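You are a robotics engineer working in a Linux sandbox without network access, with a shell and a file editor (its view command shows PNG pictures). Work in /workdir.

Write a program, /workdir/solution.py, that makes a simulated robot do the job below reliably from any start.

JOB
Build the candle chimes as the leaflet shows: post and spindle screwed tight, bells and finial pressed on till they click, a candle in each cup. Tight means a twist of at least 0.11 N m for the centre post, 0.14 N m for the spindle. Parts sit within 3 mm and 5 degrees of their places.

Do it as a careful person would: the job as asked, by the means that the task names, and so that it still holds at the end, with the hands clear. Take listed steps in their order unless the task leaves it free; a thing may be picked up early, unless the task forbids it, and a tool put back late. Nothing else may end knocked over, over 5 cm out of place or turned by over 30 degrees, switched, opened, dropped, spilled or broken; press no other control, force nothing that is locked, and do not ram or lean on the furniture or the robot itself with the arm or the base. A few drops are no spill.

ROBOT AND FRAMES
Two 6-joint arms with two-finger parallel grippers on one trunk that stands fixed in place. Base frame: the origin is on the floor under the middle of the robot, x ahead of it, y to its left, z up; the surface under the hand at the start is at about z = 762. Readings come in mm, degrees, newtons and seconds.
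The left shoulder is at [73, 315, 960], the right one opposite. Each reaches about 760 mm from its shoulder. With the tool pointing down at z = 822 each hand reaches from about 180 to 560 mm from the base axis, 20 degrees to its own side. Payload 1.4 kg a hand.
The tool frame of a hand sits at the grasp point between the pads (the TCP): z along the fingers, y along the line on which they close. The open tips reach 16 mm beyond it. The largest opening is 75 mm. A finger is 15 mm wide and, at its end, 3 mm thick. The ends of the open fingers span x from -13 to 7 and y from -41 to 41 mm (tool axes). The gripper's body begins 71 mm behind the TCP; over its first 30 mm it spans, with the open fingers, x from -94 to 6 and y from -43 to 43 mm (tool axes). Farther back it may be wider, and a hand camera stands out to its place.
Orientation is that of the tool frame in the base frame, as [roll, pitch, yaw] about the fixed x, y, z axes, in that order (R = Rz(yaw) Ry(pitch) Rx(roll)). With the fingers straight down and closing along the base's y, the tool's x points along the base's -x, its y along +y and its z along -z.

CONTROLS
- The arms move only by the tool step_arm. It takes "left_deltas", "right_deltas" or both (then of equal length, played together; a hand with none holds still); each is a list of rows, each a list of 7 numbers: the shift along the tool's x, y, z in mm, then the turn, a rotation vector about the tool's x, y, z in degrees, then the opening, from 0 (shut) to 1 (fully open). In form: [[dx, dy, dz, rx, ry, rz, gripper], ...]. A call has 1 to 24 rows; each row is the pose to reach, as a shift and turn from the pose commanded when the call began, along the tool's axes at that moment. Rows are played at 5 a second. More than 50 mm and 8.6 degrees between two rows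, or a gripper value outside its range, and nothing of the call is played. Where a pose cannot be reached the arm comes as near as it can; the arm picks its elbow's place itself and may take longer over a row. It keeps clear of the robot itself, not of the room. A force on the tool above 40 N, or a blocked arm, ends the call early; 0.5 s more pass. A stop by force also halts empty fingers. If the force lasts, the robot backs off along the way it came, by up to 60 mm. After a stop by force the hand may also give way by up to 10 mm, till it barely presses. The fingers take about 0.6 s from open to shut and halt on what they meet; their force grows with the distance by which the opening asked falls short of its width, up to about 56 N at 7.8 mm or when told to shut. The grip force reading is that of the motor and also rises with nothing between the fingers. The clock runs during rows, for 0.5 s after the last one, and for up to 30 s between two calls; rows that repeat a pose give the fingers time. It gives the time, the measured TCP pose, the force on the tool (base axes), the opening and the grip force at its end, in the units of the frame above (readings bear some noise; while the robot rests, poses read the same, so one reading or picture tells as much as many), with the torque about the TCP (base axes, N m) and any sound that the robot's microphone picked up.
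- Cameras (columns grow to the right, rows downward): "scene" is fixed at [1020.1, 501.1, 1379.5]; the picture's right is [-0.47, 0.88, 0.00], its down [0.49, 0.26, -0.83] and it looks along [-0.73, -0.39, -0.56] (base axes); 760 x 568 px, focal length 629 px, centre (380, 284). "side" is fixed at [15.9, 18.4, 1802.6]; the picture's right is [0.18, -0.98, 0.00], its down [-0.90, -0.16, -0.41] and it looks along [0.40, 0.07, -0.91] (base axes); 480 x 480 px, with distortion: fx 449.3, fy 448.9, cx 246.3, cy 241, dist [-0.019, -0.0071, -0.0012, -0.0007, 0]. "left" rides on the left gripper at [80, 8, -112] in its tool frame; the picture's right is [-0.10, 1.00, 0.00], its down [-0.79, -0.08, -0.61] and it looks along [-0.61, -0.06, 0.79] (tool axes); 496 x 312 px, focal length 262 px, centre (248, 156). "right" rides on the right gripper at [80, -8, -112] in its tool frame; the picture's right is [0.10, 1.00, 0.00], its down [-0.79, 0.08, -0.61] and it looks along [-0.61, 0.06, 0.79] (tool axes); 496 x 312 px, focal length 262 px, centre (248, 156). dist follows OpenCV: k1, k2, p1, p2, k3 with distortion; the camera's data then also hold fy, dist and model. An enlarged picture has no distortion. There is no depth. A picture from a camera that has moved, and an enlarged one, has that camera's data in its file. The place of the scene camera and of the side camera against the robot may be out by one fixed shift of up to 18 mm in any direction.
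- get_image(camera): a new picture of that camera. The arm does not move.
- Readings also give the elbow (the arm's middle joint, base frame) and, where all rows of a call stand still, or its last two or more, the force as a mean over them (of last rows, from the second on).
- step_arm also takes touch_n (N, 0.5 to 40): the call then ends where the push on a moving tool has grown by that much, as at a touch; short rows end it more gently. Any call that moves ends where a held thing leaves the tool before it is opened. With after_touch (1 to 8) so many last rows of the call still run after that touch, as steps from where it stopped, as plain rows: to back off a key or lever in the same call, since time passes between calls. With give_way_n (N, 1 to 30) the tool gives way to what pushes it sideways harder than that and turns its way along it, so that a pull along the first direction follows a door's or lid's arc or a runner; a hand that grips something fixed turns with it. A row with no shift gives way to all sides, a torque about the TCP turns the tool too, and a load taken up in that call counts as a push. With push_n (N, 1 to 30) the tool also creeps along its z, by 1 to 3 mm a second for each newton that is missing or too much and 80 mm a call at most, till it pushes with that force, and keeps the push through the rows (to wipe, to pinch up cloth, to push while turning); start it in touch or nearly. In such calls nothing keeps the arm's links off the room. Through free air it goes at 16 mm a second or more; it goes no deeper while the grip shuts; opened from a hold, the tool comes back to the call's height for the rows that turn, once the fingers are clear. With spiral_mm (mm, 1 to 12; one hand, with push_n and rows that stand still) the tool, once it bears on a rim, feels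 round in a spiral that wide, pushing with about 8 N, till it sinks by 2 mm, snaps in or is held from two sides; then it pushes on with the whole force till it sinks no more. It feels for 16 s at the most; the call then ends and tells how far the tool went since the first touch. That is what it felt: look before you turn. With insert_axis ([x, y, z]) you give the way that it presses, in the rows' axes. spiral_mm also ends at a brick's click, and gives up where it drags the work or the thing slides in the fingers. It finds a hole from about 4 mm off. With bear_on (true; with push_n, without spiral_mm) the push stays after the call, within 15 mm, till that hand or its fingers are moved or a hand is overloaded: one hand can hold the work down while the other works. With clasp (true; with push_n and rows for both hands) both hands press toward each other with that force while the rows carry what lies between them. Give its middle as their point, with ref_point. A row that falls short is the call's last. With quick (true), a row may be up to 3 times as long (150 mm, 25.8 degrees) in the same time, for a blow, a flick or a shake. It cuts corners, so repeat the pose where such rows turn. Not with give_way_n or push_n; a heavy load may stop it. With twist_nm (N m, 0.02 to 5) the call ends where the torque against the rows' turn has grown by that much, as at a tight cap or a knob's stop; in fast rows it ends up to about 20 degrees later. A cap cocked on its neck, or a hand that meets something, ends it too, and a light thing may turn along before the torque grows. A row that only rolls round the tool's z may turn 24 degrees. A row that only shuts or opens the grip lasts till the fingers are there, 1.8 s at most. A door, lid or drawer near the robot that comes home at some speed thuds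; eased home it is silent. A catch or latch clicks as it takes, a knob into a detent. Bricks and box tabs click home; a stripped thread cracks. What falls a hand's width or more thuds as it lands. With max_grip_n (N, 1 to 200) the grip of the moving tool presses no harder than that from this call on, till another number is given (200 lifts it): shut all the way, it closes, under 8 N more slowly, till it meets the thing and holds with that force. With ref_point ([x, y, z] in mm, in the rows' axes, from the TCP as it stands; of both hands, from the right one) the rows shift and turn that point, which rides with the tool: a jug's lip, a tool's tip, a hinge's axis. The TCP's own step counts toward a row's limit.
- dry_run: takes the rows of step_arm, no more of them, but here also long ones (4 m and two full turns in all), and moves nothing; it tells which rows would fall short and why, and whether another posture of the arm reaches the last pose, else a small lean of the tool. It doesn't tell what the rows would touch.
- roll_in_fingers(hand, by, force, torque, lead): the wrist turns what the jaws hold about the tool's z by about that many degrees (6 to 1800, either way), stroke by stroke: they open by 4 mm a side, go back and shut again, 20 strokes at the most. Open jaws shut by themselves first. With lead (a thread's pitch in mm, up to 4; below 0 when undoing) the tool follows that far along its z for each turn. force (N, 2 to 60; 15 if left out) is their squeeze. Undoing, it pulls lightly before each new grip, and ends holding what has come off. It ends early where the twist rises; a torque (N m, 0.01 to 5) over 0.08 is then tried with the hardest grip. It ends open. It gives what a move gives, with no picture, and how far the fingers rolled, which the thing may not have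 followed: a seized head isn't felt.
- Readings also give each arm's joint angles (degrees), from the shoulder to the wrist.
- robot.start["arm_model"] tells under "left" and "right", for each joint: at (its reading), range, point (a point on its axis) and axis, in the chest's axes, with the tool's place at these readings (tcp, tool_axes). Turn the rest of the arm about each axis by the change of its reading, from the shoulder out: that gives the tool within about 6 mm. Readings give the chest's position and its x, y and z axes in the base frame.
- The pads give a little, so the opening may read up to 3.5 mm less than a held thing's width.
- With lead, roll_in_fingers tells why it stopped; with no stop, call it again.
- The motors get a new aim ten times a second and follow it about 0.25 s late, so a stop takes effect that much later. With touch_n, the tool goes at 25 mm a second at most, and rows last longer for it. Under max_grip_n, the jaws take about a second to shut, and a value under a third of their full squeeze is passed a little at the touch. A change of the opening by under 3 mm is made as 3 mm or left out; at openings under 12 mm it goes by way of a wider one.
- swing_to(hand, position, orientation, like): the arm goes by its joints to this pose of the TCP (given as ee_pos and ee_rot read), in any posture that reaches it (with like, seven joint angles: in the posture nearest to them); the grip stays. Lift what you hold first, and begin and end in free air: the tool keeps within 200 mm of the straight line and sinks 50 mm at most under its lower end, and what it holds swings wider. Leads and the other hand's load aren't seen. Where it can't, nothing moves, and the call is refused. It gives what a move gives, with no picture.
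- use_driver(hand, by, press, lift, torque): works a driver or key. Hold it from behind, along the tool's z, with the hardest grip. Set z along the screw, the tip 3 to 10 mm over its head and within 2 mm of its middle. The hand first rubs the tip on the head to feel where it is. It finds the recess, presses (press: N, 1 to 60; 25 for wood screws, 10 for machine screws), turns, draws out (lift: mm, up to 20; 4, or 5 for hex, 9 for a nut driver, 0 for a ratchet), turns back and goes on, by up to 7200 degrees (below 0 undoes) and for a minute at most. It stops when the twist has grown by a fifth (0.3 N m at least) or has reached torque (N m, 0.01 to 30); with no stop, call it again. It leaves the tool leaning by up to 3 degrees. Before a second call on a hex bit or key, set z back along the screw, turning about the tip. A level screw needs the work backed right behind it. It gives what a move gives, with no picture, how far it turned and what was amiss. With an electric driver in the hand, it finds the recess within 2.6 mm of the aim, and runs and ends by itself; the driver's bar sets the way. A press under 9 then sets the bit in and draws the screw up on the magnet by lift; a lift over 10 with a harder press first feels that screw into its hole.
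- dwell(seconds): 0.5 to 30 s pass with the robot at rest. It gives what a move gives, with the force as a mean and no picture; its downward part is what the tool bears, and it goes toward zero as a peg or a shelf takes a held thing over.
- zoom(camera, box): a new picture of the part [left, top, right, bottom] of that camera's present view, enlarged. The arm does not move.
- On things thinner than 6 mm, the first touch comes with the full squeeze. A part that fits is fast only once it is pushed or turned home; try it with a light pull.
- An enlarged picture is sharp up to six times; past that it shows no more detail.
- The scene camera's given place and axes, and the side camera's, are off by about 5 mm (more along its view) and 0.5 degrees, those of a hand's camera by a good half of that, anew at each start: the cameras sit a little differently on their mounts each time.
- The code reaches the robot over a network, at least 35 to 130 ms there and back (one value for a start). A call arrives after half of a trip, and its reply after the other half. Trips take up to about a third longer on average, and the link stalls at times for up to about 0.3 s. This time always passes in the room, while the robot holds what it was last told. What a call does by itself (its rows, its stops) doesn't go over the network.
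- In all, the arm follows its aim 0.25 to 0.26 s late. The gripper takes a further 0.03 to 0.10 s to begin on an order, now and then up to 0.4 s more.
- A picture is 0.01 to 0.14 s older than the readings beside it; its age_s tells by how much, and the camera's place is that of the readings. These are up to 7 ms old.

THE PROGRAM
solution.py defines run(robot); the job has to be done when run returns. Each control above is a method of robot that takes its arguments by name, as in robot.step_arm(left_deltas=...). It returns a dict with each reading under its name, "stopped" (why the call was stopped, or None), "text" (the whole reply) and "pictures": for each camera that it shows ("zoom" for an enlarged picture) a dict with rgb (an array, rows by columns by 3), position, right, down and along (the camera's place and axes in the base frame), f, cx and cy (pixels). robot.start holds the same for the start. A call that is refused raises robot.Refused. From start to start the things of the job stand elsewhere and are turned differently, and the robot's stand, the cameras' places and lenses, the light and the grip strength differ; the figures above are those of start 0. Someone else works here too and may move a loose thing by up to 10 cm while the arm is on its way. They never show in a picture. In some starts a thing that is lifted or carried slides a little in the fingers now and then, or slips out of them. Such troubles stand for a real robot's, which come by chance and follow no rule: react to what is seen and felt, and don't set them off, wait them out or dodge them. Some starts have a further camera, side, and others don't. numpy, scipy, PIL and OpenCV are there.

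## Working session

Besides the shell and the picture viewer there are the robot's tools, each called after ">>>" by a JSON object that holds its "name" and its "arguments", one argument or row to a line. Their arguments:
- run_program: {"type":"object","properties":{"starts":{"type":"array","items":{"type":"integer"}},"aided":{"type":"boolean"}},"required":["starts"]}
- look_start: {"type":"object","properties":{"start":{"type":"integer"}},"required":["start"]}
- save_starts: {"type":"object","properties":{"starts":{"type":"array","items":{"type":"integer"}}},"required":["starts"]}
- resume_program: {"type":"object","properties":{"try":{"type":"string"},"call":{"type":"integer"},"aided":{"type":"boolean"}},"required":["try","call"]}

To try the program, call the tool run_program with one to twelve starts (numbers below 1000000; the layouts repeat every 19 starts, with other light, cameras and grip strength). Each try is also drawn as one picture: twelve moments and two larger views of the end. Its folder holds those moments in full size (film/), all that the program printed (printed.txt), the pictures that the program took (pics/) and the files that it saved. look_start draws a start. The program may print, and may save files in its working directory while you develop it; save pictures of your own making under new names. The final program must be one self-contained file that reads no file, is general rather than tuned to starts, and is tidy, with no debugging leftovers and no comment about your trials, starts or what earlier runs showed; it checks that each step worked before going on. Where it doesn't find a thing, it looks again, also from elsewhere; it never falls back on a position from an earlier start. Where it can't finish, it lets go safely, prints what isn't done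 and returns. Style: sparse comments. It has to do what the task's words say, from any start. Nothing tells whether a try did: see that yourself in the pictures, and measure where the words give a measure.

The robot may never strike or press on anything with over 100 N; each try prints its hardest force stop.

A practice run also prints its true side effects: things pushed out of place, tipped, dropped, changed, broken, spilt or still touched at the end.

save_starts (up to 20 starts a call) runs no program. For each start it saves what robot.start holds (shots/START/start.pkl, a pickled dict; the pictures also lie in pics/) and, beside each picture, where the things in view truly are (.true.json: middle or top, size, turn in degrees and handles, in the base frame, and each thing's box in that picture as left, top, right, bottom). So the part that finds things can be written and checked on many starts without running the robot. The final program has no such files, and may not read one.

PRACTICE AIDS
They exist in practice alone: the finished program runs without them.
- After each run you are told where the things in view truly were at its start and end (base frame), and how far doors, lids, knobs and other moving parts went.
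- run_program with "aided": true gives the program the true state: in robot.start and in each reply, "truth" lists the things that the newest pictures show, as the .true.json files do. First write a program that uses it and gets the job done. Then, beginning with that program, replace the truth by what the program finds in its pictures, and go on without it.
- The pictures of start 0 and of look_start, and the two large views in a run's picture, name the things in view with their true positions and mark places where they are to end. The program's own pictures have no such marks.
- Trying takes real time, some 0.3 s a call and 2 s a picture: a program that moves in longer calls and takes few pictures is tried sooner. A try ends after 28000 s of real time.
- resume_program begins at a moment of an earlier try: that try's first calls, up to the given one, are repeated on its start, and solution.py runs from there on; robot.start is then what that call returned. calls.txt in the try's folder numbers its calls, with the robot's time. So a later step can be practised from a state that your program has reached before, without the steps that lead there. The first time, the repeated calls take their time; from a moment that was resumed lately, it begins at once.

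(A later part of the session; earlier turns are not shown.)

```bash
cd /workdir && cat src/geom.py src/shape.py src/parts.py src/belief.py
```

```text
import collections
import contextlib
import copy
import itertools
import re

import numpy as np
import cv2
from scipy.ndimage import maximum_filter1d
from scipy.spatial import ConvexHull
from scipy.spatial.transform import Rotation

TABLE = 762.0
UP = np.array([0.0, 0.0, 1.0])


def unit(v):
    v = np.asarray(v, float)
    return v / max(np.linalg.norm(v), 1e-12)


def rot(vector):
    return cv2.Rodrigues(np.asarray(vector, float).reshape(3))[0]


def rotvec(R):
    return Rotation.from_matrix(R).as_rotvec()


def yaw_rot(degrees):
    return rot(UP * np.radians(degrees))


def skew(v):
    return np.array([[0, -v[2], v[1]], [v[2], 0, -v[0]], [-v[1], v[0], 0]])


def angle_about(axis, a, b):
    return np.arctan2(np.cross(a, b) @ axis, a @ b - (a @ axis) * (b @ axis))


def pose(p=(0, 0, 0), R=None):
    T = np.eye(4)
    T[:3, 3] = p
    if R is not None:
        T[:3, :3] = R
    return T


def inv(T):
    return pose(-T[:3, :3].T @ T[:3, 3], T[:3, :3].T)


def apply(T, points):
    return np.asarray(points, float) @ T[:3, :3].T + T[:3, 3]


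def shifted(T, v):
    return pose(T[:3, 3] + v, T[:3, :3])


def wrap(a, period=360.0):
    return (a + period / 2) % period - period / 2


def heading(v):
    return float(np.degrees(np.arctan2(v[1], v[0])))


def level(degrees):
    return np.array([np.cos(np.radians(degrees)), np.sin(np.radians(degrees)), 0.0])


def tool_rot(yaw, pitch=0.0):
    """Fingers down with the camera behind them, leaned by pitch toward the heading yaw."""
    return yaw_rot(yaw) @ rot([0, -np.radians(pitch), 0]) @ np.diag([-1.0, 1.0, -1.0])


def gap(A, B):
    """The distance (mm) and the angle (degrees) between two poses."""
    return np.linalg.norm(A[:3, 3] - B[:3, 3]), np.degrees(np.linalg.norm(rotvec(A[:3, :3].T @ B[:3, :3])))


def blend(A, B, t):
    return pose(A[:3, 3] + t * (B[:3, 3] - A[:3, 3]), rot(t * rotvec(B[:3, :3] @ A[:3, :3].T)) @ A[:3, :3])


def turned_about(T, point, vector):
    R = rot(vector)
    return pose(point - R @ point, R) @ T


def tilt(T):
    return float(np.degrees(np.arccos(np.clip(T[2, 2], -1, 1))))


def spun(T, yaws):
    return [T @ pose(R=yaw_rot(yaw)) for yaw in yaws]
BRASS, WAX, STEEL, DARK, WOOD, PAPER = range(6)


class Shape:
    """A rigid union of turned and flat-sided solids, with the edges that they show."""

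    def __init__(self, grain=5.0):
        self.grain = grain
        self.cloud = np.zeros((0, 3))
        self.cones = np.zeros((0, 7))
        self.rings = np.zeros((0, 11))
        self.lines = np.zeros((0, 14))
        self.hulls = []
        self.corners = np.zeros((0, 3))

    def turned(self, profile, stuff, at=(0.0, 0.0), drawn=True):
        """The profile (r, z) runs from the bottom outward and up; where it runs down it is a bore."""
        p = np.array(profile, float)
        d = np.diff(p, axis=0)
        normal = np.c_[d[:, 1], -d[:, 0]] / np.linalg.norm(d, axis=1)[:, None]
        for a, b in zip(p[:-1], p[1:]):
            if b[1] > a[1]:
                self.cones = np.vstack([self.cones, [*at, a[1], b[1], a[0], b[0], stuff + (0 if drawn else 0.25)]])
        for i in range(1, len(p) - 1 if drawn else 0):
            sharp = normal[i - 1] @ normal[i] < 0.86
            sunk = 7.0 if d[i - 1, 1] < 0 else 0.0
            self.rings = np.vstack([self.rings, [*at, p[i, 1], p[i, 0], *normal[i - 1], *normal[i], sharp, sunk, stuff]])
        for a, b in zip(p[:-1], p[1:]):
            for r, z in np.linspace(a, b, int(np.linalg.norm(b - a) / self.grain) + 2):
                around = np.linspace(0, 360, int(2 * np.pi * r / self.grain) + 3, endpoint=False)
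                self.scatter([level(t) * r + [*at, z] for t in around])
        ring = np.array([level(a) for a in range(0, 360, 30)])
        self.corners = np.vstack([self.corners] + [ring * r + [*at, z] for r, z in p])
        return self

    def convex(self, points, stuff, drawn=True):
        hull = ConvexHull(points)
        eq, pts = hull.equations, hull.points
        bounds = np.vstack([np.c_[np.eye(3), -pts.max(0)], np.c_[-np.eye(3), pts.min(0)]])
        self.hulls.append((np.unique(np.round(np.vstack([eq, bounds]), 4), axis=0), stuff))
        self.corners = np.vstack([self.corners, pts[hull.vertices]])
        for triangle in pts[hull.simplices]:
            n = int(np.ptp(triangle, axis=0).max() / self.grain * 1.3) + 1
            self.scatter(np.array([(i, j, n - i - j) for i in range(n + 1) for j in range(n + 1 - i)]) @ triangle / n)
        for i, others in enumerate(hull.neighbors if drawn else []):
            for j in others:
                bend = eq[i, :3] @ eq[j, :3]
                if j > i and bend < 0.9995:
                    a, b = np.intersect1d(hull.simplices[i], hull.simplices[j])
                    self.lines = np.vstack([self.lines, [*pts[a], *pts[b], *eq[i, :3], *eq[j, :3], bend < 0.6, stuff]])
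        return self

    def scatter(self, points):
        cloud = np.vstack([self.cloud, points])
        self.cloud = cloud[np.unique(np.round(cloud / self.grain * 1.2), axis=0, return_index=True)[1]]

    def distance(self, points):
        """A lower bound of the distance from the flat-sided solids to the nearest point."""
        low, high = self.corners.min(0), self.corners.max(0)
        points = points[np.all((points > low - 45) & (points < high + 45), axis=1)]
        if not len(points):
            return 45.0
        return min(45.0, *((points @ planes[:, :3].T + planes[:, 3]).max(1).min() for planes, _ in self.hulls))

    def box(self, low, high, stuff, drawn=True):
        return self.convex(list(itertools.product(*zip(low, high))), stuff, drawn)

    def edges(self, eye, step):
        """Rows of point, direction, outward normal (zero on a crease), depth to skip and stuff."""
        out = [np.zeros((0, 11))]
        if len(self.rings):
            count = np.clip(np.round(self.rings[:, 3] * 2 * np.pi / step), 6, 240).astype(int)
            g, t = spread(self.rings, count)
            radial = np.c_[np.cos(2 * np.pi * t), np.sin(2 * np.pi * t), 0 * t]
            p = g[:, :3] + radial * g[:, 3:4]
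            n1, n2 = (radial * g[:, k:k + 1] + UP * g[:, k + 1:k + 2] for k in (4, 6))
            out.append(seen_edges(eye, p, np.cross(UP, radial), n1, n2, g[:, 8], g[:, 9], g[:, 10]))
        if len(self.lines):
            length = np.linalg.norm(self.lines[:, 3:6] - self.lines[:, :3], axis=1)
            g, t = spread(self.lines, np.clip(np.round(length / step), 0, 60).astype(int))
            d = g[:, 3:6] - g[:, :3]
            out.append(seen_edges(eye, g[:, :3] + d * t[:, None], d, g[:, 6:9], g[:, 9:12], g[:, 12], 0 * t, g[:, 13]))
        c = self.cones[self.cones[:, 6] % 1 == 0]
        if len(c):
            slope = (c[:, 5] - c[:, 4]) / (c[:, 3] - c[:, 2])
            away = eye[:2] - c[:, :2]
            cos = (c[:, 4] + slope * (eye[2] - c[:, 2])) / np.maximum(np.hypot(*away.T), 1e-6)
            count = np.round(np.hypot(c[:, 3] - c[:, 2], c[:, 5] - c[:, 4]) / step).clip(1, 60).astype(int)
            for side in (1, -1):
                angle = np.arctan2(away[:, 1], away[:, 0]) + side * np.arccos(cos.clip(-1, 1))
                g, t = spread(np.c_[c, slope, angle], count * (np.abs(cos) < 1))
                radial = np.c_[np.cos(g[:, 8]), np.sin(g[:, 8]), 0 * t]
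                d = radial * (g[:, 5:6] - g[:, 4:5]) + UP * (g[:, 3:4] - g[:, 2:3])
                p = g[:, :3] + radial * g[:, 4:5] + d * t[:, None]
                out.append(np.c_[p, d, radial - UP * g[:, 7:8], 0 * t, g[:, 6]])
        return np.vstack(out)

    def hits(self, a, b, shrink=0.15):
        """Which kinds of stuff (as bits) each segment from a to b passes through."""
        bits = np.zeros(len(a), int)
        d = b - a
        middle = (self.corners.min(0) + self.corners.max(0)) / 2
        reach = np.linalg.norm(self.corners - middle, axis=1).max() + abs(shrink)
        t = (((middle - a) * d).sum(1) / (d * d).sum(1)).clip(0, 1)
        near = np.flatnonzero(np.linalg.norm(a + d * t[:, None] - middle, axis=1) < reach)
        if not len(near):
            return bits
        a, d = a[near], d[near]
        if len(self.cones):
            c = self.cones.T[:, None, :]
            x, y, z, dx, dy = a[:, :1] - c[0], a[:, 1:2] - c[1], a[:, 2:], d[:, :1], d[:, 1:2]
            dz = np.where(np.abs(d[:, 2:]) < 1e-6, 1e-6, d[:, 2:])
            t0, t1 = (c[2] + 0.02 - z) / dz, (c[3] - 0.02 - z) / dz
            t0, t1 = np.maximum(np.minimum(t0, t1), 0), np.minimum(np.maximum(t0, t1), 1)
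            slope = (c[5] - c[4]) / (c[3] - c[2])
            r, dr = c[4] - shrink + slope * (z - c[2]), slope * dz
            qa, qb, qc = dx * dx + dy * dy - dr * dr, x * dx + y * dy - r * dr, x * x + y * y - r * r
            inside = np.zeros(t0.shape, bool)
            for t in (t0, t1, np.clip(-qb / np.where(np.abs(qa) < 1e-9, 1e-9, qa), t0, t1)):
                inside |= (qa * t + 2 * qb) * t + qc < 0
            bits[near] |= np.bitwise_or.reduce((inside & (t1 > t0)) << c[6].astype(int), axis=1)
        for planes, stuff in self.hulls:
            gap, rate = a @ planes[:, :3].T + planes[:, 3] + shrink, d @ planes[:, :3].T
            t = -gap / np.where(np.abs(rate) < 1e-9, 1e-9, rate)
            enter = np.where(rate <= -1e-9, t, 0).max(1).clip(0, None)
            leave = np.where(rate > -1e-9, t, 1).min(1).clip(None, 1)
            bits[near] |= (leave > enter) << stuff
        return bits


def spread(rows, count):
    index = np.repeat(np.arange(len(rows)), count)
    return rows[index], (np.arange(len(index)) - (np.cumsum(count) - count)[index] + 0.5) / count[index]


def seen_edges(eye, p, d, n1, n2, sharp, sunk, stuff):
    f1, f2 = ((n * (eye - p)).sum(1) > 0 for n in (n1, n2))
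    rim = f1 != f2
    return np.c_[p, d, (n1 + n2) * rim[:, None], sunk, stuff][rim | (f1 & f2 & (sharp > 0))]
CUP_RADIUS, PEG_RADIUS, STRIKER_RADIUS = 55.4, 58.2, 35.0
PAD = np.array([-1.5, 0.0, 7.5])


def octagon(corner, z):
    return [level(22.5 + 45 * k) * corner + UP * z for k in range(8)]


def make_shapes():
    """Each part stands on z = 0 with its axis along z."""
    base = Shape(7).turned([(0, 1.5), (78, 1.5), (78, 7.3), (74, 9.3), (18, 9.3), (12, 21.6), (2.9, 21.6), (2.9, 32.2),
                            (2, 33.2), (0, 33.2)], BRASS).turned([(66, 0), (66, 1.5)], DARK, drawn=False)
    for k in range(4):
        base.turned([(12, 9.3), (10.4, 9.3), (10.4, 27.5), (8.6, 27.5), (6.8, 25.3), (6.8, 9.3)], BRASS,
                    level(45 + 90 * k)[:2] * CUP_RADIUS)
    post = Shape().turned([(0, 0), (12, 0), (12, 3), (8, 14), (5.8, 14), (5.8, 68.4)], BRASS)
    post.convex(octagon(6.2, 67.4) + octagon(10.6, 71.4) + octagon(10.6, 95) + octagon(6.4, 101.2), BRASS)
    post.turned([(6, 101.2), (8, 115.2), (2.9, 115.2), (2.9, 136), (2, 137), (0, 137)], BRASS)
    arm = Shape(4).turned([(0, 0), (9, 0), (9, 11.8), (3.4, 11.8), (3.4, 0)], BRASS)
    for s in (1, -1):
        arm.box((s * 8.4, -6.6, 0), (s * 66, 6.6, 3.7), BRASS)
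        arm.turned([(6, 3.7), (4.3, 3.7), (4.3, 16), (2.3, 16), (2.3, 24.4), (1.3, 26.4), (0, 26.4)], BRASS,
                   (s * PEG_RADIUS, 0))
    wheel = Shape().turned([(0, 50), (8, 50), (8, 78.2), (2.5, 78.2), (2.5, 87), (1.3, 89), (0, 89)], BRASS)
    vane = np.array([(x, s * y, z) for x, y in ((7, 1.5), (54.5, 16.2), (62.2, 15.2), (64.2, 11.2))
                     for s in (1, -1) for z in (-0.5, 0.5)]) @ rot([np.radians(25), 0, 0]).T
    for k in range(9):
        wheel.convex(vane @ yaw_rot(40 * k).T + UP * 52, BRASS)
    for k in range(3):
        wheel.turned([(0, 0), (2, 0), (3.6, 3), (3.6, 5.5), (1, 9), (1, 51)], BRASS, level(120 * k)[:2] * STRIKER_RADIUS)
    spindle = Shape(4).convex(octagon(11.3, 0) + octagon(11.3, 16), BRASS).turned([(9.9, 16), (2.5, 21)], BRASS)
    spindle.turned([(2, 21), (2, 75.8), (0.3, 80)], STEEL)
    finial = Shape(4).turned([(0, 0), (8, 0), (8, 12.2), (9.5, 18.2), (8.6, 24), (6.3, 30), (3.5, 36), (0.3, 41.8)], BRASS)
    bell = Shape().turned([(0, 0), (17, 0), (16.2, 4), (13.6, 9), (11.2, 13), (7, 15.8), (7, 27), (4, 30), (0, 30)], STEEL)
    candle = Shape().turned([(0, 0), (5.6, 0), (6.1, 20), (6.1, 89.5), (4.5, 96.5), (1.5, 100), (0, 100)], WAX)
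    candle.scatter([UP * 107])
    rack = Shape(9).box((-95, -23.5, 0), (95, 23.5, 26), WOOD)
    leaflet = Shape(20).convex([(x, y, z) for x in (-210, 210) for y, z in ((-96, 0), (-93, 0), (54, 265), (57, 264))], PAPER)
    leaflet.convex([(x, y, z) for x in (-200, 200) for y, z in ((-90, 0), (96, 0), (10, 175))], PAPER, drawn=False)
    return dict(base=base, post=post, arm=arm, wheel=wheel, spindle=spindle, finial=finial, bell=bell, candle=candle,
                rack=rack, leaflet=leaflet)


def make_finger(side):
    """Sections along z: front x, back x, inner y, outer y at the front and at the back."""
    sections = [[(front, side * inner, z), (front, side * t1, z), (back, side * inner, z), (back, side * t2, z)]
                for z, front, back, inner, t1, t2 in ((14.3, 5.9, -6.7, 0, 2.5, 2.6), (-13.4, 6.9, -29.4, 0, 6.6, 9),
                                                      (-37, 7, -57, 0, 16.5, 17), (-47, 7, -101, 0, 20.7, 21),
                                                      (-64, 7, -101, 0, 26, 22))]
    finger = Shape(9)
    for k in range(4):
        finger.convex(sections[k] + sections[k + 1], DARK, drawn=k < 2)
    finger.lines = finger.lines[~np.isclose(finger.lines[:, 2], finger.lines[:, 5]) | (finger.lines[:, 2] > 0)]
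    finger.lines[:, 12] = 0
    return finger


def make_palm(camera_y):
    palm = Shape(16).box((-94, -52, -90), (7, 52, -65), DARK, False).box((-78, -34, -200), (-12, 34, -90), DARK, False)
    return palm.box((-12, -8, -134), (80, 8, -116), DARK, False).box(
        (72, camera_y - 16, -142), (104, camera_y + 16, -104), DARK, False)


def make_link(a, b, across, width):
    along = unit(b - a)
    ends = (a - along * width, b + along * width)
    return Shape(22).convex([p + (across * s + np.cross(along, across) * t) * width
                             for p in ends for s in (1, -1) for t in (1, -1)], DARK, False)
class Node:
    """A pose relative to its parent. Its six errors are a shift (mm) and a turn (rad) in the parent's axes."""

    def __init__(self, T, parent=None, shape=None, name=""):
        self.T, self.parent, self.shape, self.name, self.slot = T.copy(), parent, shape, name, None

    def world(self):
        return self.T if self.parent is None else self.parent.world() @ self.T

    def chain(self):
        return [self] + ([] if self.parent is None else self.parent.chain())

    def middle(self):
        return apply(self.world(), (self.shape.corners.min(0) + self.shape.corners.max(0)) / 2)

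    def nudge(self, x):
        self.T = pose(self.T[:3, 3] + x[:3], rot(x[3:]) @ self.T[:3, :3])

    def twists(self):
        """How each error moves the node: velocity at the origin and turn, in base axes."""
        R = np.eye(3) if self.parent is None else self.parent.world()[:3, :3]
        return np.block([[R, skew(self.world()[:3, 3]) @ R], [0 * R, R]])


def doubt(shift, turn):
    return np.diag(np.r_[np.ones(3) * shift, np.radians(np.ones(3) * turn)] ** 2)


def at_frame(T):
    """Turns a twist in base axes into the shift and turn of the frame T, in its own axes."""
    R = T[:3, :3].T
    return np.block([[R, -R @ skew(T[:3, 3])], [0 * R, R]])


class Belief:
    """One Gaussian over the poses of the cameras, the arms and the parts."""

    def __init__(self):
        self.nodes, self.P = [], np.zeros((0, 0))

    def add(self, node, cov):
        node.slot = slice(len(self.P), len(self.P) + 6)
        self.nodes.append(node)
        self.P = np.pad(self.P, (0, 6))
        self.P[node.slot, node.slot] = cov
        return node

    def save(self):
        return self.P.copy(), [dict(vars(n)) for n in self.nodes]

    def restore(self, saved):
        self.P = saved[0].copy()
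        for node, state in zip(self.nodes, saved[1]):
            vars(node).update(state)

    def relative(self, a, b=None):
        """How all errors move a against b."""
        M = np.zeros((6, len(self.P)))
        for end, sign in ((a, 1), (b, -1)):
            for node in end.chain() if end else []:
                if node.slot is not None:
                    M[:, node.slot] += sign * node.twists()
        return M

    def spread(self, a, b, T):
        M = at_frame(T) @ self.relative(a, b)
        return M @ self.P @ M.T

    def shift(self, x):
        for node in self.nodes:
            if x[node.slot].any():
                node.nudge(x[node.slot])

    def measure(self, M, error, sigma):
        K = self.P @ M.T @ np.linalg.inv(M @ self.P @ M.T + np.diag(np.square(sigma)))
        self.shift(K @ error)
        self.P = self.P - K @ M @ self.P
        self.P = (self.P + self.P.T) / 2

    def loosen(self, node, cov, T=None):
        """Add doubt, given at the frame T (the node's own if left out)."""
        A = np.linalg.inv(at_frame(node.world() if T is None else T) @ node.twists())
        self.P[node.slot, node.slot] += A @ cov @ A.T

    def fade(self, node, keep, cov):
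        self.P[node.slot] *= keep
        self.P[:, node.slot] *= keep
        self.P[node.slot, node.slot] += (1 - keep ** 2) * cov

    def put(self, node, T, cov, parent=None):
        node.T, node.parent = T.copy(), parent
        self.fade(node, 0.0, cov)

    def hand_over(self, node, parent):
        M, T = self.relative(node, parent), node.world()
        node.T, node.parent = T if parent is None else inv(parent.world()) @ T, parent
        F = np.eye(len(self.P))
        F[node.slot] = np.linalg.solve(node.twists(), M)
        self.P = F @ self.P @ F.T

    def tie(self, node, other, T, sigma):
        """Take it as measured that the node is at T in the other's frame, in those of T's axes that have a sigma."""
        sigma = np.array(sigma, float) * np.r_[1, 1, 1, np.radians([1, 1, 1])]
        aim = T if other is None else other.world() @ T
        off = inv(aim) @ node.world()
        rows = np.isfinite(sigma)
        error = -np.r_[off[:3, 3], rotvec(off[:3, :3])]
        frame = pose(node.world()[:3, 3], aim[:3, :3])
        self.measure((at_frame(frame) @ self.relative(node, other))[rows], error[rows], sigma[rows])
```

```bash
cd /workdir && cat src/sight.py src/arm.py
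```

```text
def tints(rgb):
    """How much each pixel looks like brass, like wax, and dark."""
    r, g, b = np.moveaxis(rgb.astype(np.float32), -1, 0)
    top = np.maximum(np.maximum(r, g), b)
    return np.stack([(np.minimum(r, g) - b) / (top + 25), (r - 1.25 * g + 0.25 * b) / (top + 25) * 0.6,
                     -np.log(top + 20) * 0.35], -1)


class View:
    """A picture, tied to the node of its camera (axes: right, down, along)."""

    def __init__(self, picture, camera):
        self.camera, self.rgb = camera, np.asarray(picture["rgb"])
        self.f, self.centre = float(picture["f"]), np.array([picture["cx"], picture["cy"]]) - 0.5
        self.size = np.array(self.rgb.shape[1::-1])
        soft = cv2.GaussianBlur(self.rgb.astype(np.float32), (0, 0), 0.7)
        self.colour = np.sqrt(soft + 8) * 8
        self.tint = tints(soft)

    def pixels(self, points):
        p = apply(inv(self.camera.world()), points)
        return p[..., :2] / np.maximum(p[..., 2:], 1.0) * self.f + self.centre, p[..., 2]

    def ray(self, uv):
        d = (np.asarray(uv, float) - self.centre) / self.f
        return np.concatenate([d, np.ones_like(d[..., :1])], -1) @ self.camera.world()[:3, :3].T

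    def eye(self):
        return self.camera.world()[:3, 3]

    def at_height(self, uv, z):
        d = self.ray(uv)
        return self.eye() + d * (z - self.eye()[2]) / np.minimum(d[..., 2:], -1e-6)

    def inside(self, uv, margin=0):
        return np.all((uv >= margin) & (uv <= self.size - 1 - margin), axis=-1)


def blocked(bodies, a, b, shrink=0.15):
    bits = np.zeros(len(a), int)
    for body in bodies:
        T = inv(body.world())
        bits |= body.shape.hits(apply(T, a), apply(T, b), shrink)
    return bits


class Trace:
    """The visible edge points of one body in one view, and the picture's edges across them."""

    def __init__(self, view, body, bodies, spacing=5.0, most=420):
        self.view, self.body = view, body
        T, eye = body.world(), view.eye()
        self.scale = view.f / max(np.linalg.norm(apply(T, body.shape.corners.mean(0)) - eye), 40.0)
        rows = body.shape.edges(apply(inv(T), eye), max(spacing / self.scale, 0.8))
        uv, depth = view.pixels(apply(T, rows[:, :3]))
        rows = rows[view.inside(uv, 3) & (depth > 30)]
        rows = rows[np.linspace(0, len(rows) - 1, min(len(rows), 3 * most)).astype(int)]
        p = apply(T, rows[:, :3])
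        back = (eye - p) / np.linalg.norm(eye - p, axis=1)[:, None]
        across = np.cross(back, rows[:, 3:6] @ T[:3, :3].T)
        steep = np.linalg.norm(across, axis=1)
        across /= np.maximum(steep, 1e-9)[:, None]
        outward = ((rows[:, 6:9] @ T[:3, :3].T) * across).sum(1)
        across *= np.where(outward < 0, -1, 1)[:, None]
        keep = steep > 0.15 * np.linalg.norm(rows[:, 3:6], axis=1)
        keep &= blocked(bodies, p + back * (0.8 + rows[:, 9:10]), eye - back * 24) == 0
        keep = np.flatnonzero(keep)
        keep = keep[np.linspace(0, len(keep) - 1, min(len(keep), most)).astype(int)]
        rows, p, back, across = rows[keep], p[keep], back[keep], across[keep]
        self.local, self.stuff = rows[:, :3], rows[:, 10].astype(int)
        beside = p + across * max(0.7, 3.0 / self.scale)
        behind = blocked(bodies, beside - back * 400, beside + back * 25)
        self.outer = np.any(rows[:, 6:9] != 0, axis=1) & ((behind >> self.stuff) & 1 == 0)
        self.uv = view.pixels(p)[0]
        along = view.pixels(p + np.cross(across, back) * 0.2)[0] - self.uv
        normal = along[:, ::-1] * [1, -1] / np.maximum(np.linalg.norm(along, axis=1), 1e-9)[:, None]
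        flip = (normal * (view.pixels(p + across * 0.2)[0] - self.uv)).sum(1) < 0
        self.normal = np.where(flip[:, None], -normal, normal)

    def scan(self, reach):
        """The strength of an edge of the expected kind at each offset along each normal."""
        steps = np.arange(-reach - 5, reach + 6, dtype=np.float32)
        side = self.normal[:, ::-1] * [1, -1]
        colour = tint = 0
        for s in (-1.3, 0.0, 1.3):
            at = ((self.uv + s * side)[:, None] + steps[None, :, None] * self.normal[:, None]).astype(np.float32)
            colour = colour + cv2.remap(self.view.colour, at, None, cv2.INTER_LINEAR, None, cv2.BORDER_REPLICATE) / 3
            tint = tint + cv2.remap(self.view.tint, at, None, cv2.INTER_LINEAR, None, cv2.BORDER_REPLICATE) / 3
        jump = np.linalg.norm(colour[:, 6:-4] - colour[:, 4:-6], axis=2)
        channel = np.select([self.stuff == WAX, self.stuff == DARK], [1, 2], 0)
        tint = np.take_along_axis(tint, channel[:, None, None], 2)[..., 0]
        drop = (tint[:, 1:-9] + tint[:, 3:-7] - tint[:, 7:-3] - tint[:, 9:-1]) / 2
        tinted = self.outer & (self.stuff != STEEL) & (self.stuff != PAPER)
        kind = np.where(tinted[:, None], 0.15 + 0.85 * np.clip(drop / 0.13, -0.15, 1), 0.6)
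        return jump, kind * jump / (jump + 7.0)

    def match(self, reach, count=4):
        jump, strength = self.scan(reach)
        left, mid, right = jump[:, :-2], jump[:, 1:-1], jump[:, 2:]
        peak = np.where((mid >= left) & (mid > right) & (mid > 2.2), strength[:, 1:-1], 0)
        steps = np.arange(1 - reach, reach)
        order = np.argsort(-peak * (1 - 0.5 * np.abs(steps) / reach), axis=1)[:, :count]
        fine = 0.5 * (left - right) / np.minimum(left - 2 * mid + right, -1e-6)
        self.found = steps[order] + np.take_along_axis(fine, order, 1).clip(-0.5, 0.5)
        self.strength = np.take_along_axis(peak, order, 1)

    def offsets(self):
        uv = self.view.pixels(apply(self.body.world(), self.local))[0]
        return self.found - ((uv - self.uv) * self.normal).sum(1)[:, None]

    def pull(self, sigma):
        gap = self.offsets()
        w = self.strength * np.exp(-0.5 * (gap / sigma) ** 2)
        sharp = w * self.strength
        return (sharp * gap).sum(1) / (sharp.sum(1) + 1e-9), w.sum(1) / (w.sum(1) + 0.12) * self.strength.max(1)

    def rates(self):
        """How the offsets change with a twist of the body."""
        p = apply(self.body.world(), self.local)
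        C = self.view.camera.world()
        c = apply(inv(C), p)
        g = np.c_[self.normal, -(self.normal * c[:, :2]).sum(1) / c[:, 2]] * (self.view.f / c[:, 2:])
        rate = g @ C[:3, :3].T
        return np.c_[rate, np.cross(p, rate)]

    def agreement(self):
        """For each point, how well the picture bears it out (0 to 1)."""
        tolerance = max(1.1, 0.35 * self.scale)
        best = np.where(self.outer & (self.stuff != STEEL) & (self.stuff != PAPER), 0.55, 0.25)
        return (np.exp(-0.5 * (self.offsets() / tolerance) ** 2) * np.minimum(self.strength / best[:, None], 1)).max(1)

    def support(self):
        w = np.where(self.outer, 1.0, 0.35)
        return float(self.agreement() @ w / w.sum())

    def evidence(self, sigma_mm):
        """Normal equations for the body's twist, allowing for blurred edges and a model that is slightly off."""
        sigma = max(1.0, sigma_mm * self.scale)
        offset, w = self.pull(sigma)
        w = w * min(1.0, 60 / len(w)) / (0.5 * sigma + 0.4) ** 2
        J = np.c_[self.rates(), self.outer]
        H, g = J.T @ (J * w[:, None]), J.T @ (w * offset)
        size = np.ptp(self.local, axis=0).max() + 5
        A = np.linalg.inv(at_frame(pose(apply(self.body.world(), self.local.mean(0)))))
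        slack = np.zeros((7, 7))
        slack[:6, :6], slack[6, 6] = A @ doubt(0.15, 18 / size) @ A.T, 0.3 + (0.15 * self.scale) ** 2
        K = np.linalg.inv(np.eye(7) + H @ slack)
        return (K @ H)[:6, :6], (K @ g)[:6]


def slide(belief, trace, cov):
    """Search for the shift in the picture that lays the edges best, and take it as a rough measurement."""
    view, body = trace.view, trace.body
    reach = int(np.clip(3.2 * np.sqrt(np.linalg.eigvalsh(cov)[1]), 6, 150))
    stride = max(1, reach // 24)
    grid = np.arange(-(reach // stride), reach // stride + 1) * stride
    shifts = np.stack(np.meshgrid(grid, grid), -1).reshape(-1, 2)
    span = int(reach * 1.42) + 1
    strength = maximum_filter1d(trace.scan(span)[1], 2 * max(stride, int(0.5 * trace.scale)) + 1, axis=1)
    w = np.where(trace.outer, 1.0, 0.35)
    score = strength[np.arange(len(w))[None], np.round(shifts @ trace.normal.T).astype(int) + span] @ w / w.sum()
    score -= 0.008 * ((shifts @ np.linalg.inv(cov + np.eye(2) * 4)) * shifts).sum(1)
    belief.measure(pixel_rates(belief, view, body, trace.local.mean(0)), shifts[score.argmax()],
                   np.full(2, stride + 0.8 * trace.scale))


def pixel_rates(belief, view, body, local):
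    p, C = apply(body.world(), local), view.camera.world()
    x, y, z = apply(inv(C), p)
    rate = np.array([[1, 0, -x / z], [0, 1, -y / z]]) * view.f / z @ C[:3, :3].T
    return np.c_[rate, np.cross(p, rate)] @ belief.relative(body, view.camera)


def register(belief, view, body, bodies):
    """Fit a body to a picture and update the belief. Gives the last trace, or None if too little is in view."""
    trace = Trace(view, body, bodies, most=220)
    if len(trace.uv) < 14:
        return None
    M = pixel_rates(belief, view, body, trace.local.mean(0))
    cov = M @ belief.P @ M.T
    if np.trace(cov) > (1.2 * trace.scale) ** 2:
        slide(belief, trace, cov)
    J = trace.rates() @ belief.relative(body, view.camera)
    reach = np.sqrt(np.percentile(((J @ belief.P) * J).sum(1), 90)) / trace.scale
    x = np.zeros(len(belief.P))
    for sigma in [s for s in (6.0, 3.5, 2.0, 1.2) if s < 1.5 * reach] + [0.7, 0.4, 0.25]:
        trace = Trace(view, body, bodies)
        if len(trace.uv) < 10:
            return None
        trace.match(int(np.clip(2.8 * sigma * trace.scale, 5, 70)))
        M = belief.relative(body, view.camera)
        PM = belief.P @ M.T
        for _ in range(3):
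            H, g = trace.evidence(sigma)
            gain = PM @ np.linalg.inv(np.eye(6) + H @ M @ PM)
            step = gain @ (g + H @ M @ x) - x
            belief.shift(step)
            x += step
    belief.P = belief.P - gain @ H @ PM.T
    belief.P = (belief.P + belief.P.T) / 2
    trace.surprise = float(np.sqrt(max(0.0, M @ x @ np.linalg.solve(M @ PM + np.eye(6) * 1e-12, M @ x))))
    return trace
class Linkage:
    """Six joints: a yaw, three parallel pitches, and a wrist yaw whose axis meets that of the roll."""

    def __init__(self, model):
        real = [0, 1, 3, 4, 5, 6]
        self.at, self.limits = np.radians(np.array(model["at"])[real]), np.radians(np.array(model["range"])[real])
        self.origin = np.array(model["point"][0], float)
        self.points = np.array(model["point"])[real] - self.origin
        self.axes = np.array([unit(a) for a in np.array(model["axis"])[real]])
        self.home = pose(np.array(model["tcp"]) - self.origin,
                         Rotation.from_matrix(np.array(model["tool_axes"]).T).as_matrix())
        self.wrist = self.points[5] + self.axes[5] * ((self.points[4] - self.points[5]) @ self.axes[5])

    def frames(self, q):
        """How each link has moved from its place in the model."""
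        T, out = np.eye(4), []
        for point, axis, turn in zip(self.points, self.axes, q - self.at):
            R = rot(axis * turn)
            T = T @ pose(point - R @ point, R)
            out.append(T)
        return out

    def hinges(self, frames):
        return (np.array([F[:3, :3] @ a for F, a in zip(frames, self.axes)]),
                np.array([apply(F, p) for F, p in zip(frames, self.points)]))

    def forward(self, q):
        return self.frames(q)[-1] @ self.home

    def inverse(self, T):
        q = self.closed_form(T)
        return None if q is None else self.closed_form(shifted(T, T[:3, 3] - self.forward(q)[:3, 3]))

    def closed_form(self, T):
        p, a = self.points, self.axes
        D = T @ inv(self.home)
        yaw = angle_about(a[0], p[1], apply(D, self.wrist))
        D = pose(R=rot(-a[0] * yaw)) @ D
        roll_axis = D[:3, :3] @ a[5]
        wrist_axis = unit(np.cross(a[1], roll_axis)) * np.sign(np.cross(a[1], a[5]) @ a[4])
        pitch = angle_about(a[1], a[4], wrist_axis)
        aim = apply(D, self.wrist) + rot(a[1] * pitch) @ (p[3] - self.wrist) - p[1]
        upper, fore = p[2] - p[1], p[3] - p[2]
        cos = (aim @ aim - upper @ upper - fore @ fore) / (2 * np.linalg.norm(upper) * np.linalg.norm(fore))
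        if abs(cos) > 1:
            return None
        bent = angle_about(a[1], upper, fore)
        elbow = np.sign(bent) * np.arccos(cos) - bent
        shoulder = angle_about(a[1], upper + rot(a[1] * elbow) @ fore, aim)
        swing = angle_about(wrist_axis, rot(a[1] * pitch) @ a[5], roll_axis)
        rest = (rot(a[1] * pitch) @ rot(a[4] * swing)).T @ D[:3, :3]
        turns = np.array([yaw, shoulder, elbow, pitch - shoulder - elbow, swing, angle_about(a[5], a[4], rest @ a[4])])
        return wrap(self.at + turns, 2 * np.pi)

    def slack(self, q):
        """Degrees left to the nearest joint limit, or to a stretched elbow or wrist."""
        limits = np.degrees(self.limits)
        low = np.maximum(limits[:, 0], [-150, -80, 14, -90, 22, -120])
        high = np.minimum(limits[:, 1], [150, 120, 168, 90, 158, 120])
        return float(np.minimum(np.degrees(q) - low, high - np.degrees(q)).min())


class Joints(Node):
    """The tool's pose by the joint readings; its six errors are those of the joints."""

    def __init__(self, linkage, parent):
        super().__init__(np.eye(4), parent)
        self.linkage, self.offsets, self.q = linkage, np.zeros(6), linkage.at
        self.nudge(np.zeros(6))

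    def nudge(self, x):
        self.offsets = self.offsets + x
        self.links = self.linkage.frames(self.q + self.offsets)
        self.T = self.links[-1] @ self.linkage.home

    def twists(self):
        axes, points = self.linkage.hinges([self.parent.world() @ F for F in self.links])
        return np.vstack([np.cross(points, axes).T, axes.T])


def picture_pose(picture):
    axes = np.c_[picture["right"], picture["down"], picture["along"]]
    return pose(picture["position"], Rotation.from_matrix(axes).as_matrix())


class Arm:
    STROKE = 75.0
    PLAY = doubt(1.3, 0.45)
    STIFFNESS = np.array([80, 80, 80, 10, 10, 10]) * 1000.0
    MOST_LAG = np.radians(9.5)
    FRICTION = np.radians([0.1, 0.3, 0.35, 0.45, 0.2, 0.15])

    def __init__(self, side, start, belief):
        self.name, self.belief, self.held, self.grip = side, belief, None, 1.0
        self.sign = 1 if side == "left" else -1
        self.linkage = Linkage(start["arm_model"][side])
        self.mount = pose(self.linkage.origin + start["chest position"])
        self.shoulder = belief.add(Node(self.mount), doubt(2.5, 0.7))
        self.joints = belief.add(Joints(self.linkage, self.shoulder), np.diag(np.radians([2, 2, 2.5, 3, 3, 3]) ** 2))
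        self.hand = belief.add(Node(np.eye(4), self.joints, make_palm(8 * self.sign), side + " hand"), self.PLAY)
        self.fingers = [Node(np.eye(4), self.hand, make_finger(s), "finger") for s in (1, -1)]
        p, a = self.linkage.points, self.linkage.axes
        motor = p[4] + unit(p[4] - self.linkage.wrist) * 25
        self.links = {k: Node(np.eye(4), self.shoulder, make_link(start, end, a[1], width), "link")
                      for k, start, end, width in ((1, p[1], p[2], 42), (2, p[2], p[3], 46), (3, self.linkage.wrist, motor, 38))}
        self.read(start)
        self.aimed, self.lead = self.q, np.zeros(6)
        belief.fade(self.hand, 0.0, self.PLAY)
        self.camera = belief.add(Node(inv(self.reading) @ picture_pose(start["pictures"][side]), self.hand, name=side),
                                 doubt(2.7, 0.35))

    def read(self, reply):
        name = self.name
        self.reading = pose(reply[name + "_ee_pos"], Rotation.from_euler("xyz", reply[name + "_ee_rot"], degrees=True).as_matrix())
        self.opening, self.force = reply[name + "_opening"], np.array(reply[name + "_contact_force"], float)
        self.torque, self.squeeze = np.array(reply[name + "_wrist_torque"], float), reply[name + "_gripper_force"]
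        q = self.linkage.inverse(inv(self.mount) @ self.reading)
        if q is None:
            q = np.radians(np.delete(reply[name + "_joint angles"], 2))
        travel = np.degrees(np.abs(q - self.joints.q))
        self.joints.q = q
        self.joints.nudge(np.zeros(6))
        if travel.max() > 0.15:
            keep = float(np.exp(-0.02 - travel.sum() / 150))
            self.hand.T = blend(np.eye(4), self.hand.T, keep)
            self.belief.fade(self.hand, keep, self.PLAY)
            self.belief.P[self.joints.slot, self.joints.slot] += np.diag(np.radians(0.25) ** 2 * travel / 60)
        for finger, s in zip(self.fingers, (1, -1)):
            finger.T = pose([0, s * self.opening / 2, 0])
        for k, link in self.links.items():
            link.T = self.joints.links[k]

    @property
    def q(self):
        return self.joints.q

    def bodies(self):
        return [self.hand, *self.fingers, *self.links.values()]

    def tool(self, q=None):
        """Where the tool truly is, or would be at the readings q."""
        if q is None:
            return self.hand.world()
        return self.shoulder.T @ self.linkage.forward(q + self.joints.offsets) @ self.hand.T

    def solve(self, T, slack=0.0):
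        q = self.linkage.inverse(inv(self.shoulder.T) @ T @ inv(self.hand.T))
        if q is None or self.linkage.slack(q - self.joints.offsets) < slack:
            return None
        return q - self.joints.offsets

    def frames(self, q):
        return [self.shoulder.T @ F for F in self.linkage.frames(q + self.joints.offsets)]

    def bend(self, q, point):
        """How far the soft joints must be aimed past q for each newton that they push straight down at this point."""
        axes, points = self.linkage.hinges(self.frames(q))
        return np.cross(axes, points - point)[:, 2] / self.STIFFNESS

    def most_push(self, q, point):
        return float(self.MOST_LAG / np.abs(self.bend(q, point)).max())

    def clearance(self, q, opening, cloud, load=None, floor=0.0):
        """The least distance from the arm, and from a load (a shape and its pose in the hand), to the cloud or table."""
        frames = self.frames(q)
        T = frames[-1] @ self.linkage.home @ self.hand.T
        solids = [(finger.shape, T @ pose([0, s * opening / 2, 0])) for finger, s in zip(self.fingers, (1, -1))]
        solids += [(self.hand.shape, T), (self.links[3].shape, frames[3]), (self.links[2].shape, frames[2])]
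        if load:
            solids.append((load[0], T @ load[1]))
        return min(min(shape.distance(apply(inv(F), cloud)), apply(F, shape.corners)[:, 2].min() - TABLE - floor)
                   for shape, F in solids)
```

```bash
cd /workdir && cat src/cell.py
```

```text
class Trouble(Exception):
    pass


class Cell:
    """The robot, what is believed about the table, and moving and looking among it."""

    def __init__(self, robot):
        self.robot, self.belief, self.shapes = robot, Belief(), make_shapes()
        self.random = np.random.default_rng(0)
        self.arms = [Arm(side, robot.start, self.belief) for side in ("left", "right")]
        self.cameras = {arm.name: arm.camera for arm in self.arms}
        self.frames = {}
        for name, picture in robot.start["pictures"].items():
            if name not in self.cameras:
                self.cameras[name] = self.belief.add(Node(picture_pose(picture), name=name), doubt(10, 0.6))
            self.frames[name] = View(picture, self.cameras[name])
        self.fixed = [name for name in self.cameras if name not in ("left", "right")]
        self.stand = Node(np.eye(4), None, Shape(20).box((-80, -440, 780), (146, 440, 858), DARK, False)
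                          .box((-40, -40, 858), (40, 40, 1500), DARK, False), "stand")
        self.things, self.sounds, self.floor = [], [], 0.0

    def other(self, arm):
        return self.arms[1 - self.arms.index(arm)]

    def bodies(self):
        return self.things + [self.stand] + [body for arm in self.arms for body in arm.bodies()]

    def cloud(self, arm, without=(), alone=False):
        bodies = self.things + [self.stand] + ([] if alone else self.other(arm).bodies())
        return np.vstack([apply(b.world(), b.shape.cloud) for b in bodies if b is not arm.held and b not in without])

    def call(self, name, **arguments):
        try:
            reply = getattr(self.robot, name)(**{k: v for k, v in arguments.items() if v is not None})
        except self.robot.Refused as refusal:
            raise Trouble(f"{name} was refused: {refusal}")
        if "heard" in reply:
            self.sounds.append(str(reply["heard"]))
        if "left_ee_pos" in reply:
            for arm in self.arms:
                arm.read(reply)
        return reply

    def rows(self, arm, aims):
        here = inv(arm.linkage.forward(arm.aimed))
        steps = [here @ arm.linkage.forward(q) for q in aims]
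        return [[*map(float, T[:3, 3]), *map(float, np.degrees(rotvec(T[:3, :3]))), arm.grip] for T in steps]

    def command(self, arm, aims, **options):
        """Aim the motors at these joint angles, a row each. Gives why the arm stopped short, or None."""
        path = [arm.aimed]
        for q in aims:
            count = int(max(np.divide(gap(arm.linkage.forward(path[-1]), arm.linkage.forward(q)), (46, 8.2))) * 1.01) + 1
            path += list(np.linspace(path[-1], q, count + 1)[1:])
        path = path[1:]
        while path:
            rows = list(itertools.takewhile(lambda row: np.linalg.norm(row[3:6]) < 170, self.rows(arm, path[:24])))
            reply = self.call("step_arm", **{arm.name + "_deltas": rows}, **options)
            arm.aimed, path = path[len(rows) - 1], path[len(rows):]
            stop = reply["stopped"] or ("out of reach" if "out of reach" in reply["text"] else None)
            if stop:
                if "now the measured one" not in stop:
                    self.anchor(arm, reply)
                arm.aimed, arm.lead = arm.q, np.zeros(6)
            if arm.held and arm.opening < 2.5:
                raise Trouble(f"the {arm.held.name} has slipped out")
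            if stop:
                return stop
        return None

    def anchor(self, arm, reply):
        """Make the commanded pose the measured one."""
        position, orientation, like = ([float(v) for v in reply[arm.name + key]] for key in ("_ee_pos", "_ee_rot", "_joint angles"))
        with contextlib.suppress(Trouble):
            self.call("swing_to", hand=arm.name, position=position, orientation=orientation, like=like)

    def allowed(self, arm, q):
        """Whether the robot would take this posture, which it doesn't too near its own body."""
        rows = self.rows(arm, np.linspace(arm.aimed, q, 7)[1:])
        short = re.search(r"fall short: ([^(]*)", self.call("dry_run", **{arm.name + "_deltas": rows})["text"])
        return not short or str(len(rows)) not in short.group(1)

    def play(self, arm, path, rest=1, push=None, **options):
        """Go through these joint readings, aiming past them by what friction holds back and by a push (newtons, point)."""
        far = np.clip(np.abs(np.degrees(path[-1] - arm.q)) / 3, 0, 1)
        lead = (1 - far) * arm.lead + far * arm.FRICTION * np.sign(path[-1] - ([arm.q] + path)[-min(len(path), 5) - 1])
        old = arm.aimed - arm.q
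        leads = [lead + (push[0] * arm.bend(q, push[1]) if push else 0) for q in path]
        aims = [q + old + (leads[k] - old) * min(1, (k + 1) / min(len(path), 3)) for k, q in enumerate(path)]
        stop = self.command(arm, aims + aims[-1:] * rest, **options)
        if not stop and not push:
            arm.lead = np.clip((lead + arm.aimed - arm.q) / 2, -0.016, 0.016)
        return stop

    def straight(self, arm, A, B, step=30.0, turn=7.0, slack=0.0):
        """Joint readings along a straight line of the tool, or None if it leaves the arm's reach."""
        distance, angle = gap(A, B)
        count = int(max(distance / step, angle / turn)) + 1
        path = [arm.solve(blend(A, B, (k + 1) / count), slack) for k in range(count)]
        return None if any(q is None for q in path) else path

    def line(self, arm, T, step=30.0, turn=7.0, **options):
        path = self.straight(arm, arm.tool(), T, step, turn, slack=-4.0)
        if path is None:
            raise Trouble("out of reach")
        return self.play(arm, path, **options)

    def settle(self, arm, T, within=0.8, tries=4):
        for _ in range(tries):
            distance, angle = gap(arm.tool(), T)
            if distance < within and angle < 0.7 * within:
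                break
            if self.line(arm, T, step=8, touch_n=18 if distance > 6 else None):
                break

    def jaws(self, arm, width, rest=1, **options):
        arm.grip = float(np.clip(width / Arm.STROKE, 0, 1))
        self.command(arm, [arm.aimed] * rest, **options)

    def load(self, arm):
        if arm.held is None:
            return None
        low, high = arm.held.shape.corners.min(0), arm.held.shape.corners.max(0)
        return Shape(99).box(low, high, DARK, False), arm.held.T

    def between(self, arm, a, b, step):
        """Readings from a to b, so close that no part of the hand goes much farther than step between them."""
        distance = np.abs(b - a) @ [420, 420, 380, 240, 170, 110]
        count = int(0.75 * distance / step) + 1
        return [a + (b - a) * (k + 1) / count for k in range(count)]

    def route(self, arm, goal, margin):
        """Corners of a way in joint space that keeps the margin, or what its ends allow of it."""
        cloud, load, start = self.cloud(arm), self.load(arm), arm.q
        ends = [(arm.tool(q), arm.clearance(q, arm.opening, cloud, load, self.floor)) for q in (start, goal)]

        def free(q):
            T = arm.tool(q)
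            need = min(margin, *(room - 1.5 + 0.12 * max(0.0, sum(gap(T, end)) - 15) for end, room in ends))
            return arm.clearance(q, arm.opening, cloud, load, self.floor) >= need

        def clear(a, b):
            path = self.between(arm, a, b, 14)
            return all(free(path[k]) for k in self.random.permutation(len(path)))

        if clear(start, goal):
            return [start, goal]
        trees = [[(start, None)], [(goal, None)]]
        spread = np.radians([18, 18, 22, 30, 12, 25])
        for attempt in range(700):
            grown, far = trees[attempt % 2], trees[1 - attempt % 2]
            seed = grown[self.random.integers(len(grown))][0]
            if attempt < 12 or self.random.random() < 0.3:
                q = arm.solve(shifted(arm.tool(seed), self.random.normal([-10, 0, 55], [25, 25, 30])), 4)
            else:
                q = seed + (far[0][0] - seed) * self.random.random() * 0.6 + self.random.normal(0, spread) * self.random.random()
            if q is None or arm.linkage.slack(q) < 4 or not free(q):
                continue
            near = min(grown, key=lambda n: np.abs(n[0] - q).sum())
            if not clear(near[0], q):
                continue
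            grown.append((q, near))
            for link in sorted(far, key=lambda n: np.abs(n[0] - q).sum())[:2]:
                if clear(q, link[0]):
                    corners = (ancestors(grown[-1])[::-1] + ancestors(link))[::1 if grown is trees[0] else -1]
                    k = 0
                    while k < len(corners) - 2:
                        if clear(corners[k], corners[k + 2]):
                            del corners[k + 1]
                        else:
                            k += 1
                    return corners
        return None

    def travel(self, arm, T, margin=24.0):
        goal = arm.solve(T, -4)
        if goal is None:
            raise Trouble("out of reach")
        corners = self.route(arm, goal, margin) or self.route(arm, goal, margin / 2)
        if corners is None:
            raise Trouble("no free way")
        path = []
        for a, b in zip(corners[:-1], corners[1:]):
            fine = self.between(arm, a, b, 3)
            poses, last = [arm.linkage.forward(q) for q in fine], arm.linkage.forward(a)
            for k, q in enumerate(fine):
                ease = min(1.0, 0.45 + min(k, len(fine) - k) / 35)
                if k == len(fine) - 1 or max(np.divide(gap(last, poses[k + 1]), (42, 7.8))) > ease:
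                    path.append(q)
                    last = poses[k]
        if self.play(arm, path):
            raise Trouble("the arm was stopped on its way")

    def rise(self, arm, height):
        """Go straight up by this much, or as far of it as the arm reaches."""
        for part in (1, 0.75, 0.5, 0.25):
            path = self.straight(arm, arm.tool(), shifted(arm.tool(), UP * height * part), 10, slack=-4.0)
            if path:
                return self.play(arm, path)
        return "out of reach"

    def over(self, arm, T, height):
        """The pose raised by this height, and leaning away from the shoulder if the arm needs that to reach it."""
        above = shifted(T, UP * height)
        axis = unit(np.cross(T[:3, 3] - arm.mount[:3, 3], UP))
        leaning = [turned_about(above, above[:3, 3], axis * np.radians(lean)) for lean in range(0, 30, 4)]
        return next((P for P in leaning if arm.solve(P, 3) is not None), above)

    def back_off(self, arm):
        """Go up till the hand is clear of everything."""
        for _ in range(4):
            if arm.clearance(arm.q, arm.opening, self.cloud(arm), self.load(arm)) > 28:
                break
            self.line(arm, self.over(arm, arm.tool(), 28), step=10)

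    def park(self, arm):
        T = pose([250, 470 * arm.sign, 985], tool_rot(40 * arm.sign, 10))
        if gap(arm.tool(), T)[0] > 60:
            self.travel(arm, T)

    def shoot(self, camera, bodies=None, margin=8.0):
        """A picture, enlarged to these bodies with a margin in mm; None if they are out of view."""
        frame = self.frames[camera]
        if bodies is None:
            return View(self.call("get_image", camera=camera)["pictures"][camera], frame.camera)
        uv, depth = frame.pixels(np.vstack([apply(b.world(), b.shape.corners) for b in bodies]))
        if depth.min() < 20 or frame.inside(uv).mean() < 0.2:
            return None
        M = pixel_rates(self.belief, frame, bodies[0], bodies[0].shape.corners.mean(0))
        pad = margin * frame.f / depth.mean() + 2.5 * np.sqrt(np.diag(M @ self.belief.P @ M.T))
        low, high = np.maximum(uv.min(0) - pad, 0), np.minimum(uv.max(0) + pad, frame.size)
        half = frame.size * np.clip(((high - low) / frame.size).max(), 1 / 6, 1) / 2
        middle = np.clip((low + high) / 2, half, frame.size - half)
        box = [*map(float, middle - half), *map(float, middle + half)]
        return View(self.call("zoom", camera=camera, box=box)["pictures"]["zoom"], frame.camera)

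    def seen_share(self, camera, body):
        """The share of the body's surface that nothing else hides from the camera."""
        frame = self.frames[camera]
        points = apply(body.world(), body.shape.cloud[::len(body.shape.cloud) // 60 + 1])
        uv, depth = frame.pixels(points)
        back = (frame.eye() - points) / np.linalg.norm(frame.eye() - points, axis=1)[:, None]
        hidden = blocked([b for b in self.bodies() if b is not body], points + back, frame.eye() - back * 24)
        return float(np.mean(frame.inside(uv, 4) & (depth > 30) & (hidden == 0)))

    def match(self, view, body, least=0.45):
        """Fit a body to a picture, and keep the result only if the picture bears it out. Gives its support."""
        saved = self.belief.save()
        trace = register(self.belief, view, body, self.bodies())
        if trace is None or trace.support() < least or trace.surprise > 6.5:
            self.belief.restore(saved)
            return None if trace is None else 0.0
        return trace.support()

    def follow(self, view, body):
        """Match a body, allowing that it may have slid in the fingers or on the table."""
        before, hand = self.belief.save(), next((arm for arm in self.arms if arm.held is body), None)
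        firm = self.match(view, body, 0.33 if hand else 0.45)
        if firm is None or firm > 0.72:
            return firm
        after = self.belief.save()
        self.belief.restore(before)
        if hand:
            self.belief.loosen(body, doubt([4, 0.2, 4], [1, 8, 2]), hand.tool() @ pose(PAD))
        else:
            root = body.chain()[-1]
            self.belief.loosen(root, doubt([7, 7, 0], [0, 0, 6]), pose(root.middle()))
        slid = self.match(view, body, max(0.5, firm + 0.1))
        if not slid:
            self.belief.restore(after)
        return slid or firm

    def look(self, camera, bodies, also=()):
        """Measure the bodies, and others that happen to be in the picture. Gives the support of each."""
        view = self.shoot(camera, bodies)
        if view is None:
            return [None] * len(bodies)
        for arm in self.arms:
            if arm.name == camera:
                for finger in arm.fingers:
                    self.match(view, finger, 0.6)
        support = {body: self.follow(view, body) for body in sorted(bodies, key=lambda b: -len(b.shape.cloud))}
        for body in also if any(support.values()) else []:
            if body not in bodies and body.name not in ("leaflet", "rack"):
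                self.match(view, body, 0.55)
        return [support[body] for body in bodies]

    def second_look(self, bodies):
        """Measure the bodies with the fixed camera that sees them best."""
        shares = {camera: min(self.seen_share(camera, body) for body in bodies) for camera in self.fixed}
        camera = max(shares, key=shares.get)
        return self.look(camera, bodies) if shares[camera] > 0.2 else [None] * len(bodies)

    def watch(self, arm, bodies, also=()):
        """The better support of each body from two cameras; None for one that neither has in view."""
        pairs = zip(self.look(arm.name, bodies, also), self.second_look(bodies))
        return [max((s for s in pair if s is not None), default=None) for pair in pairs]


def ancestors(node):
    return [node[0]] + (ancestors(node[1]) if node[1] else [])
```

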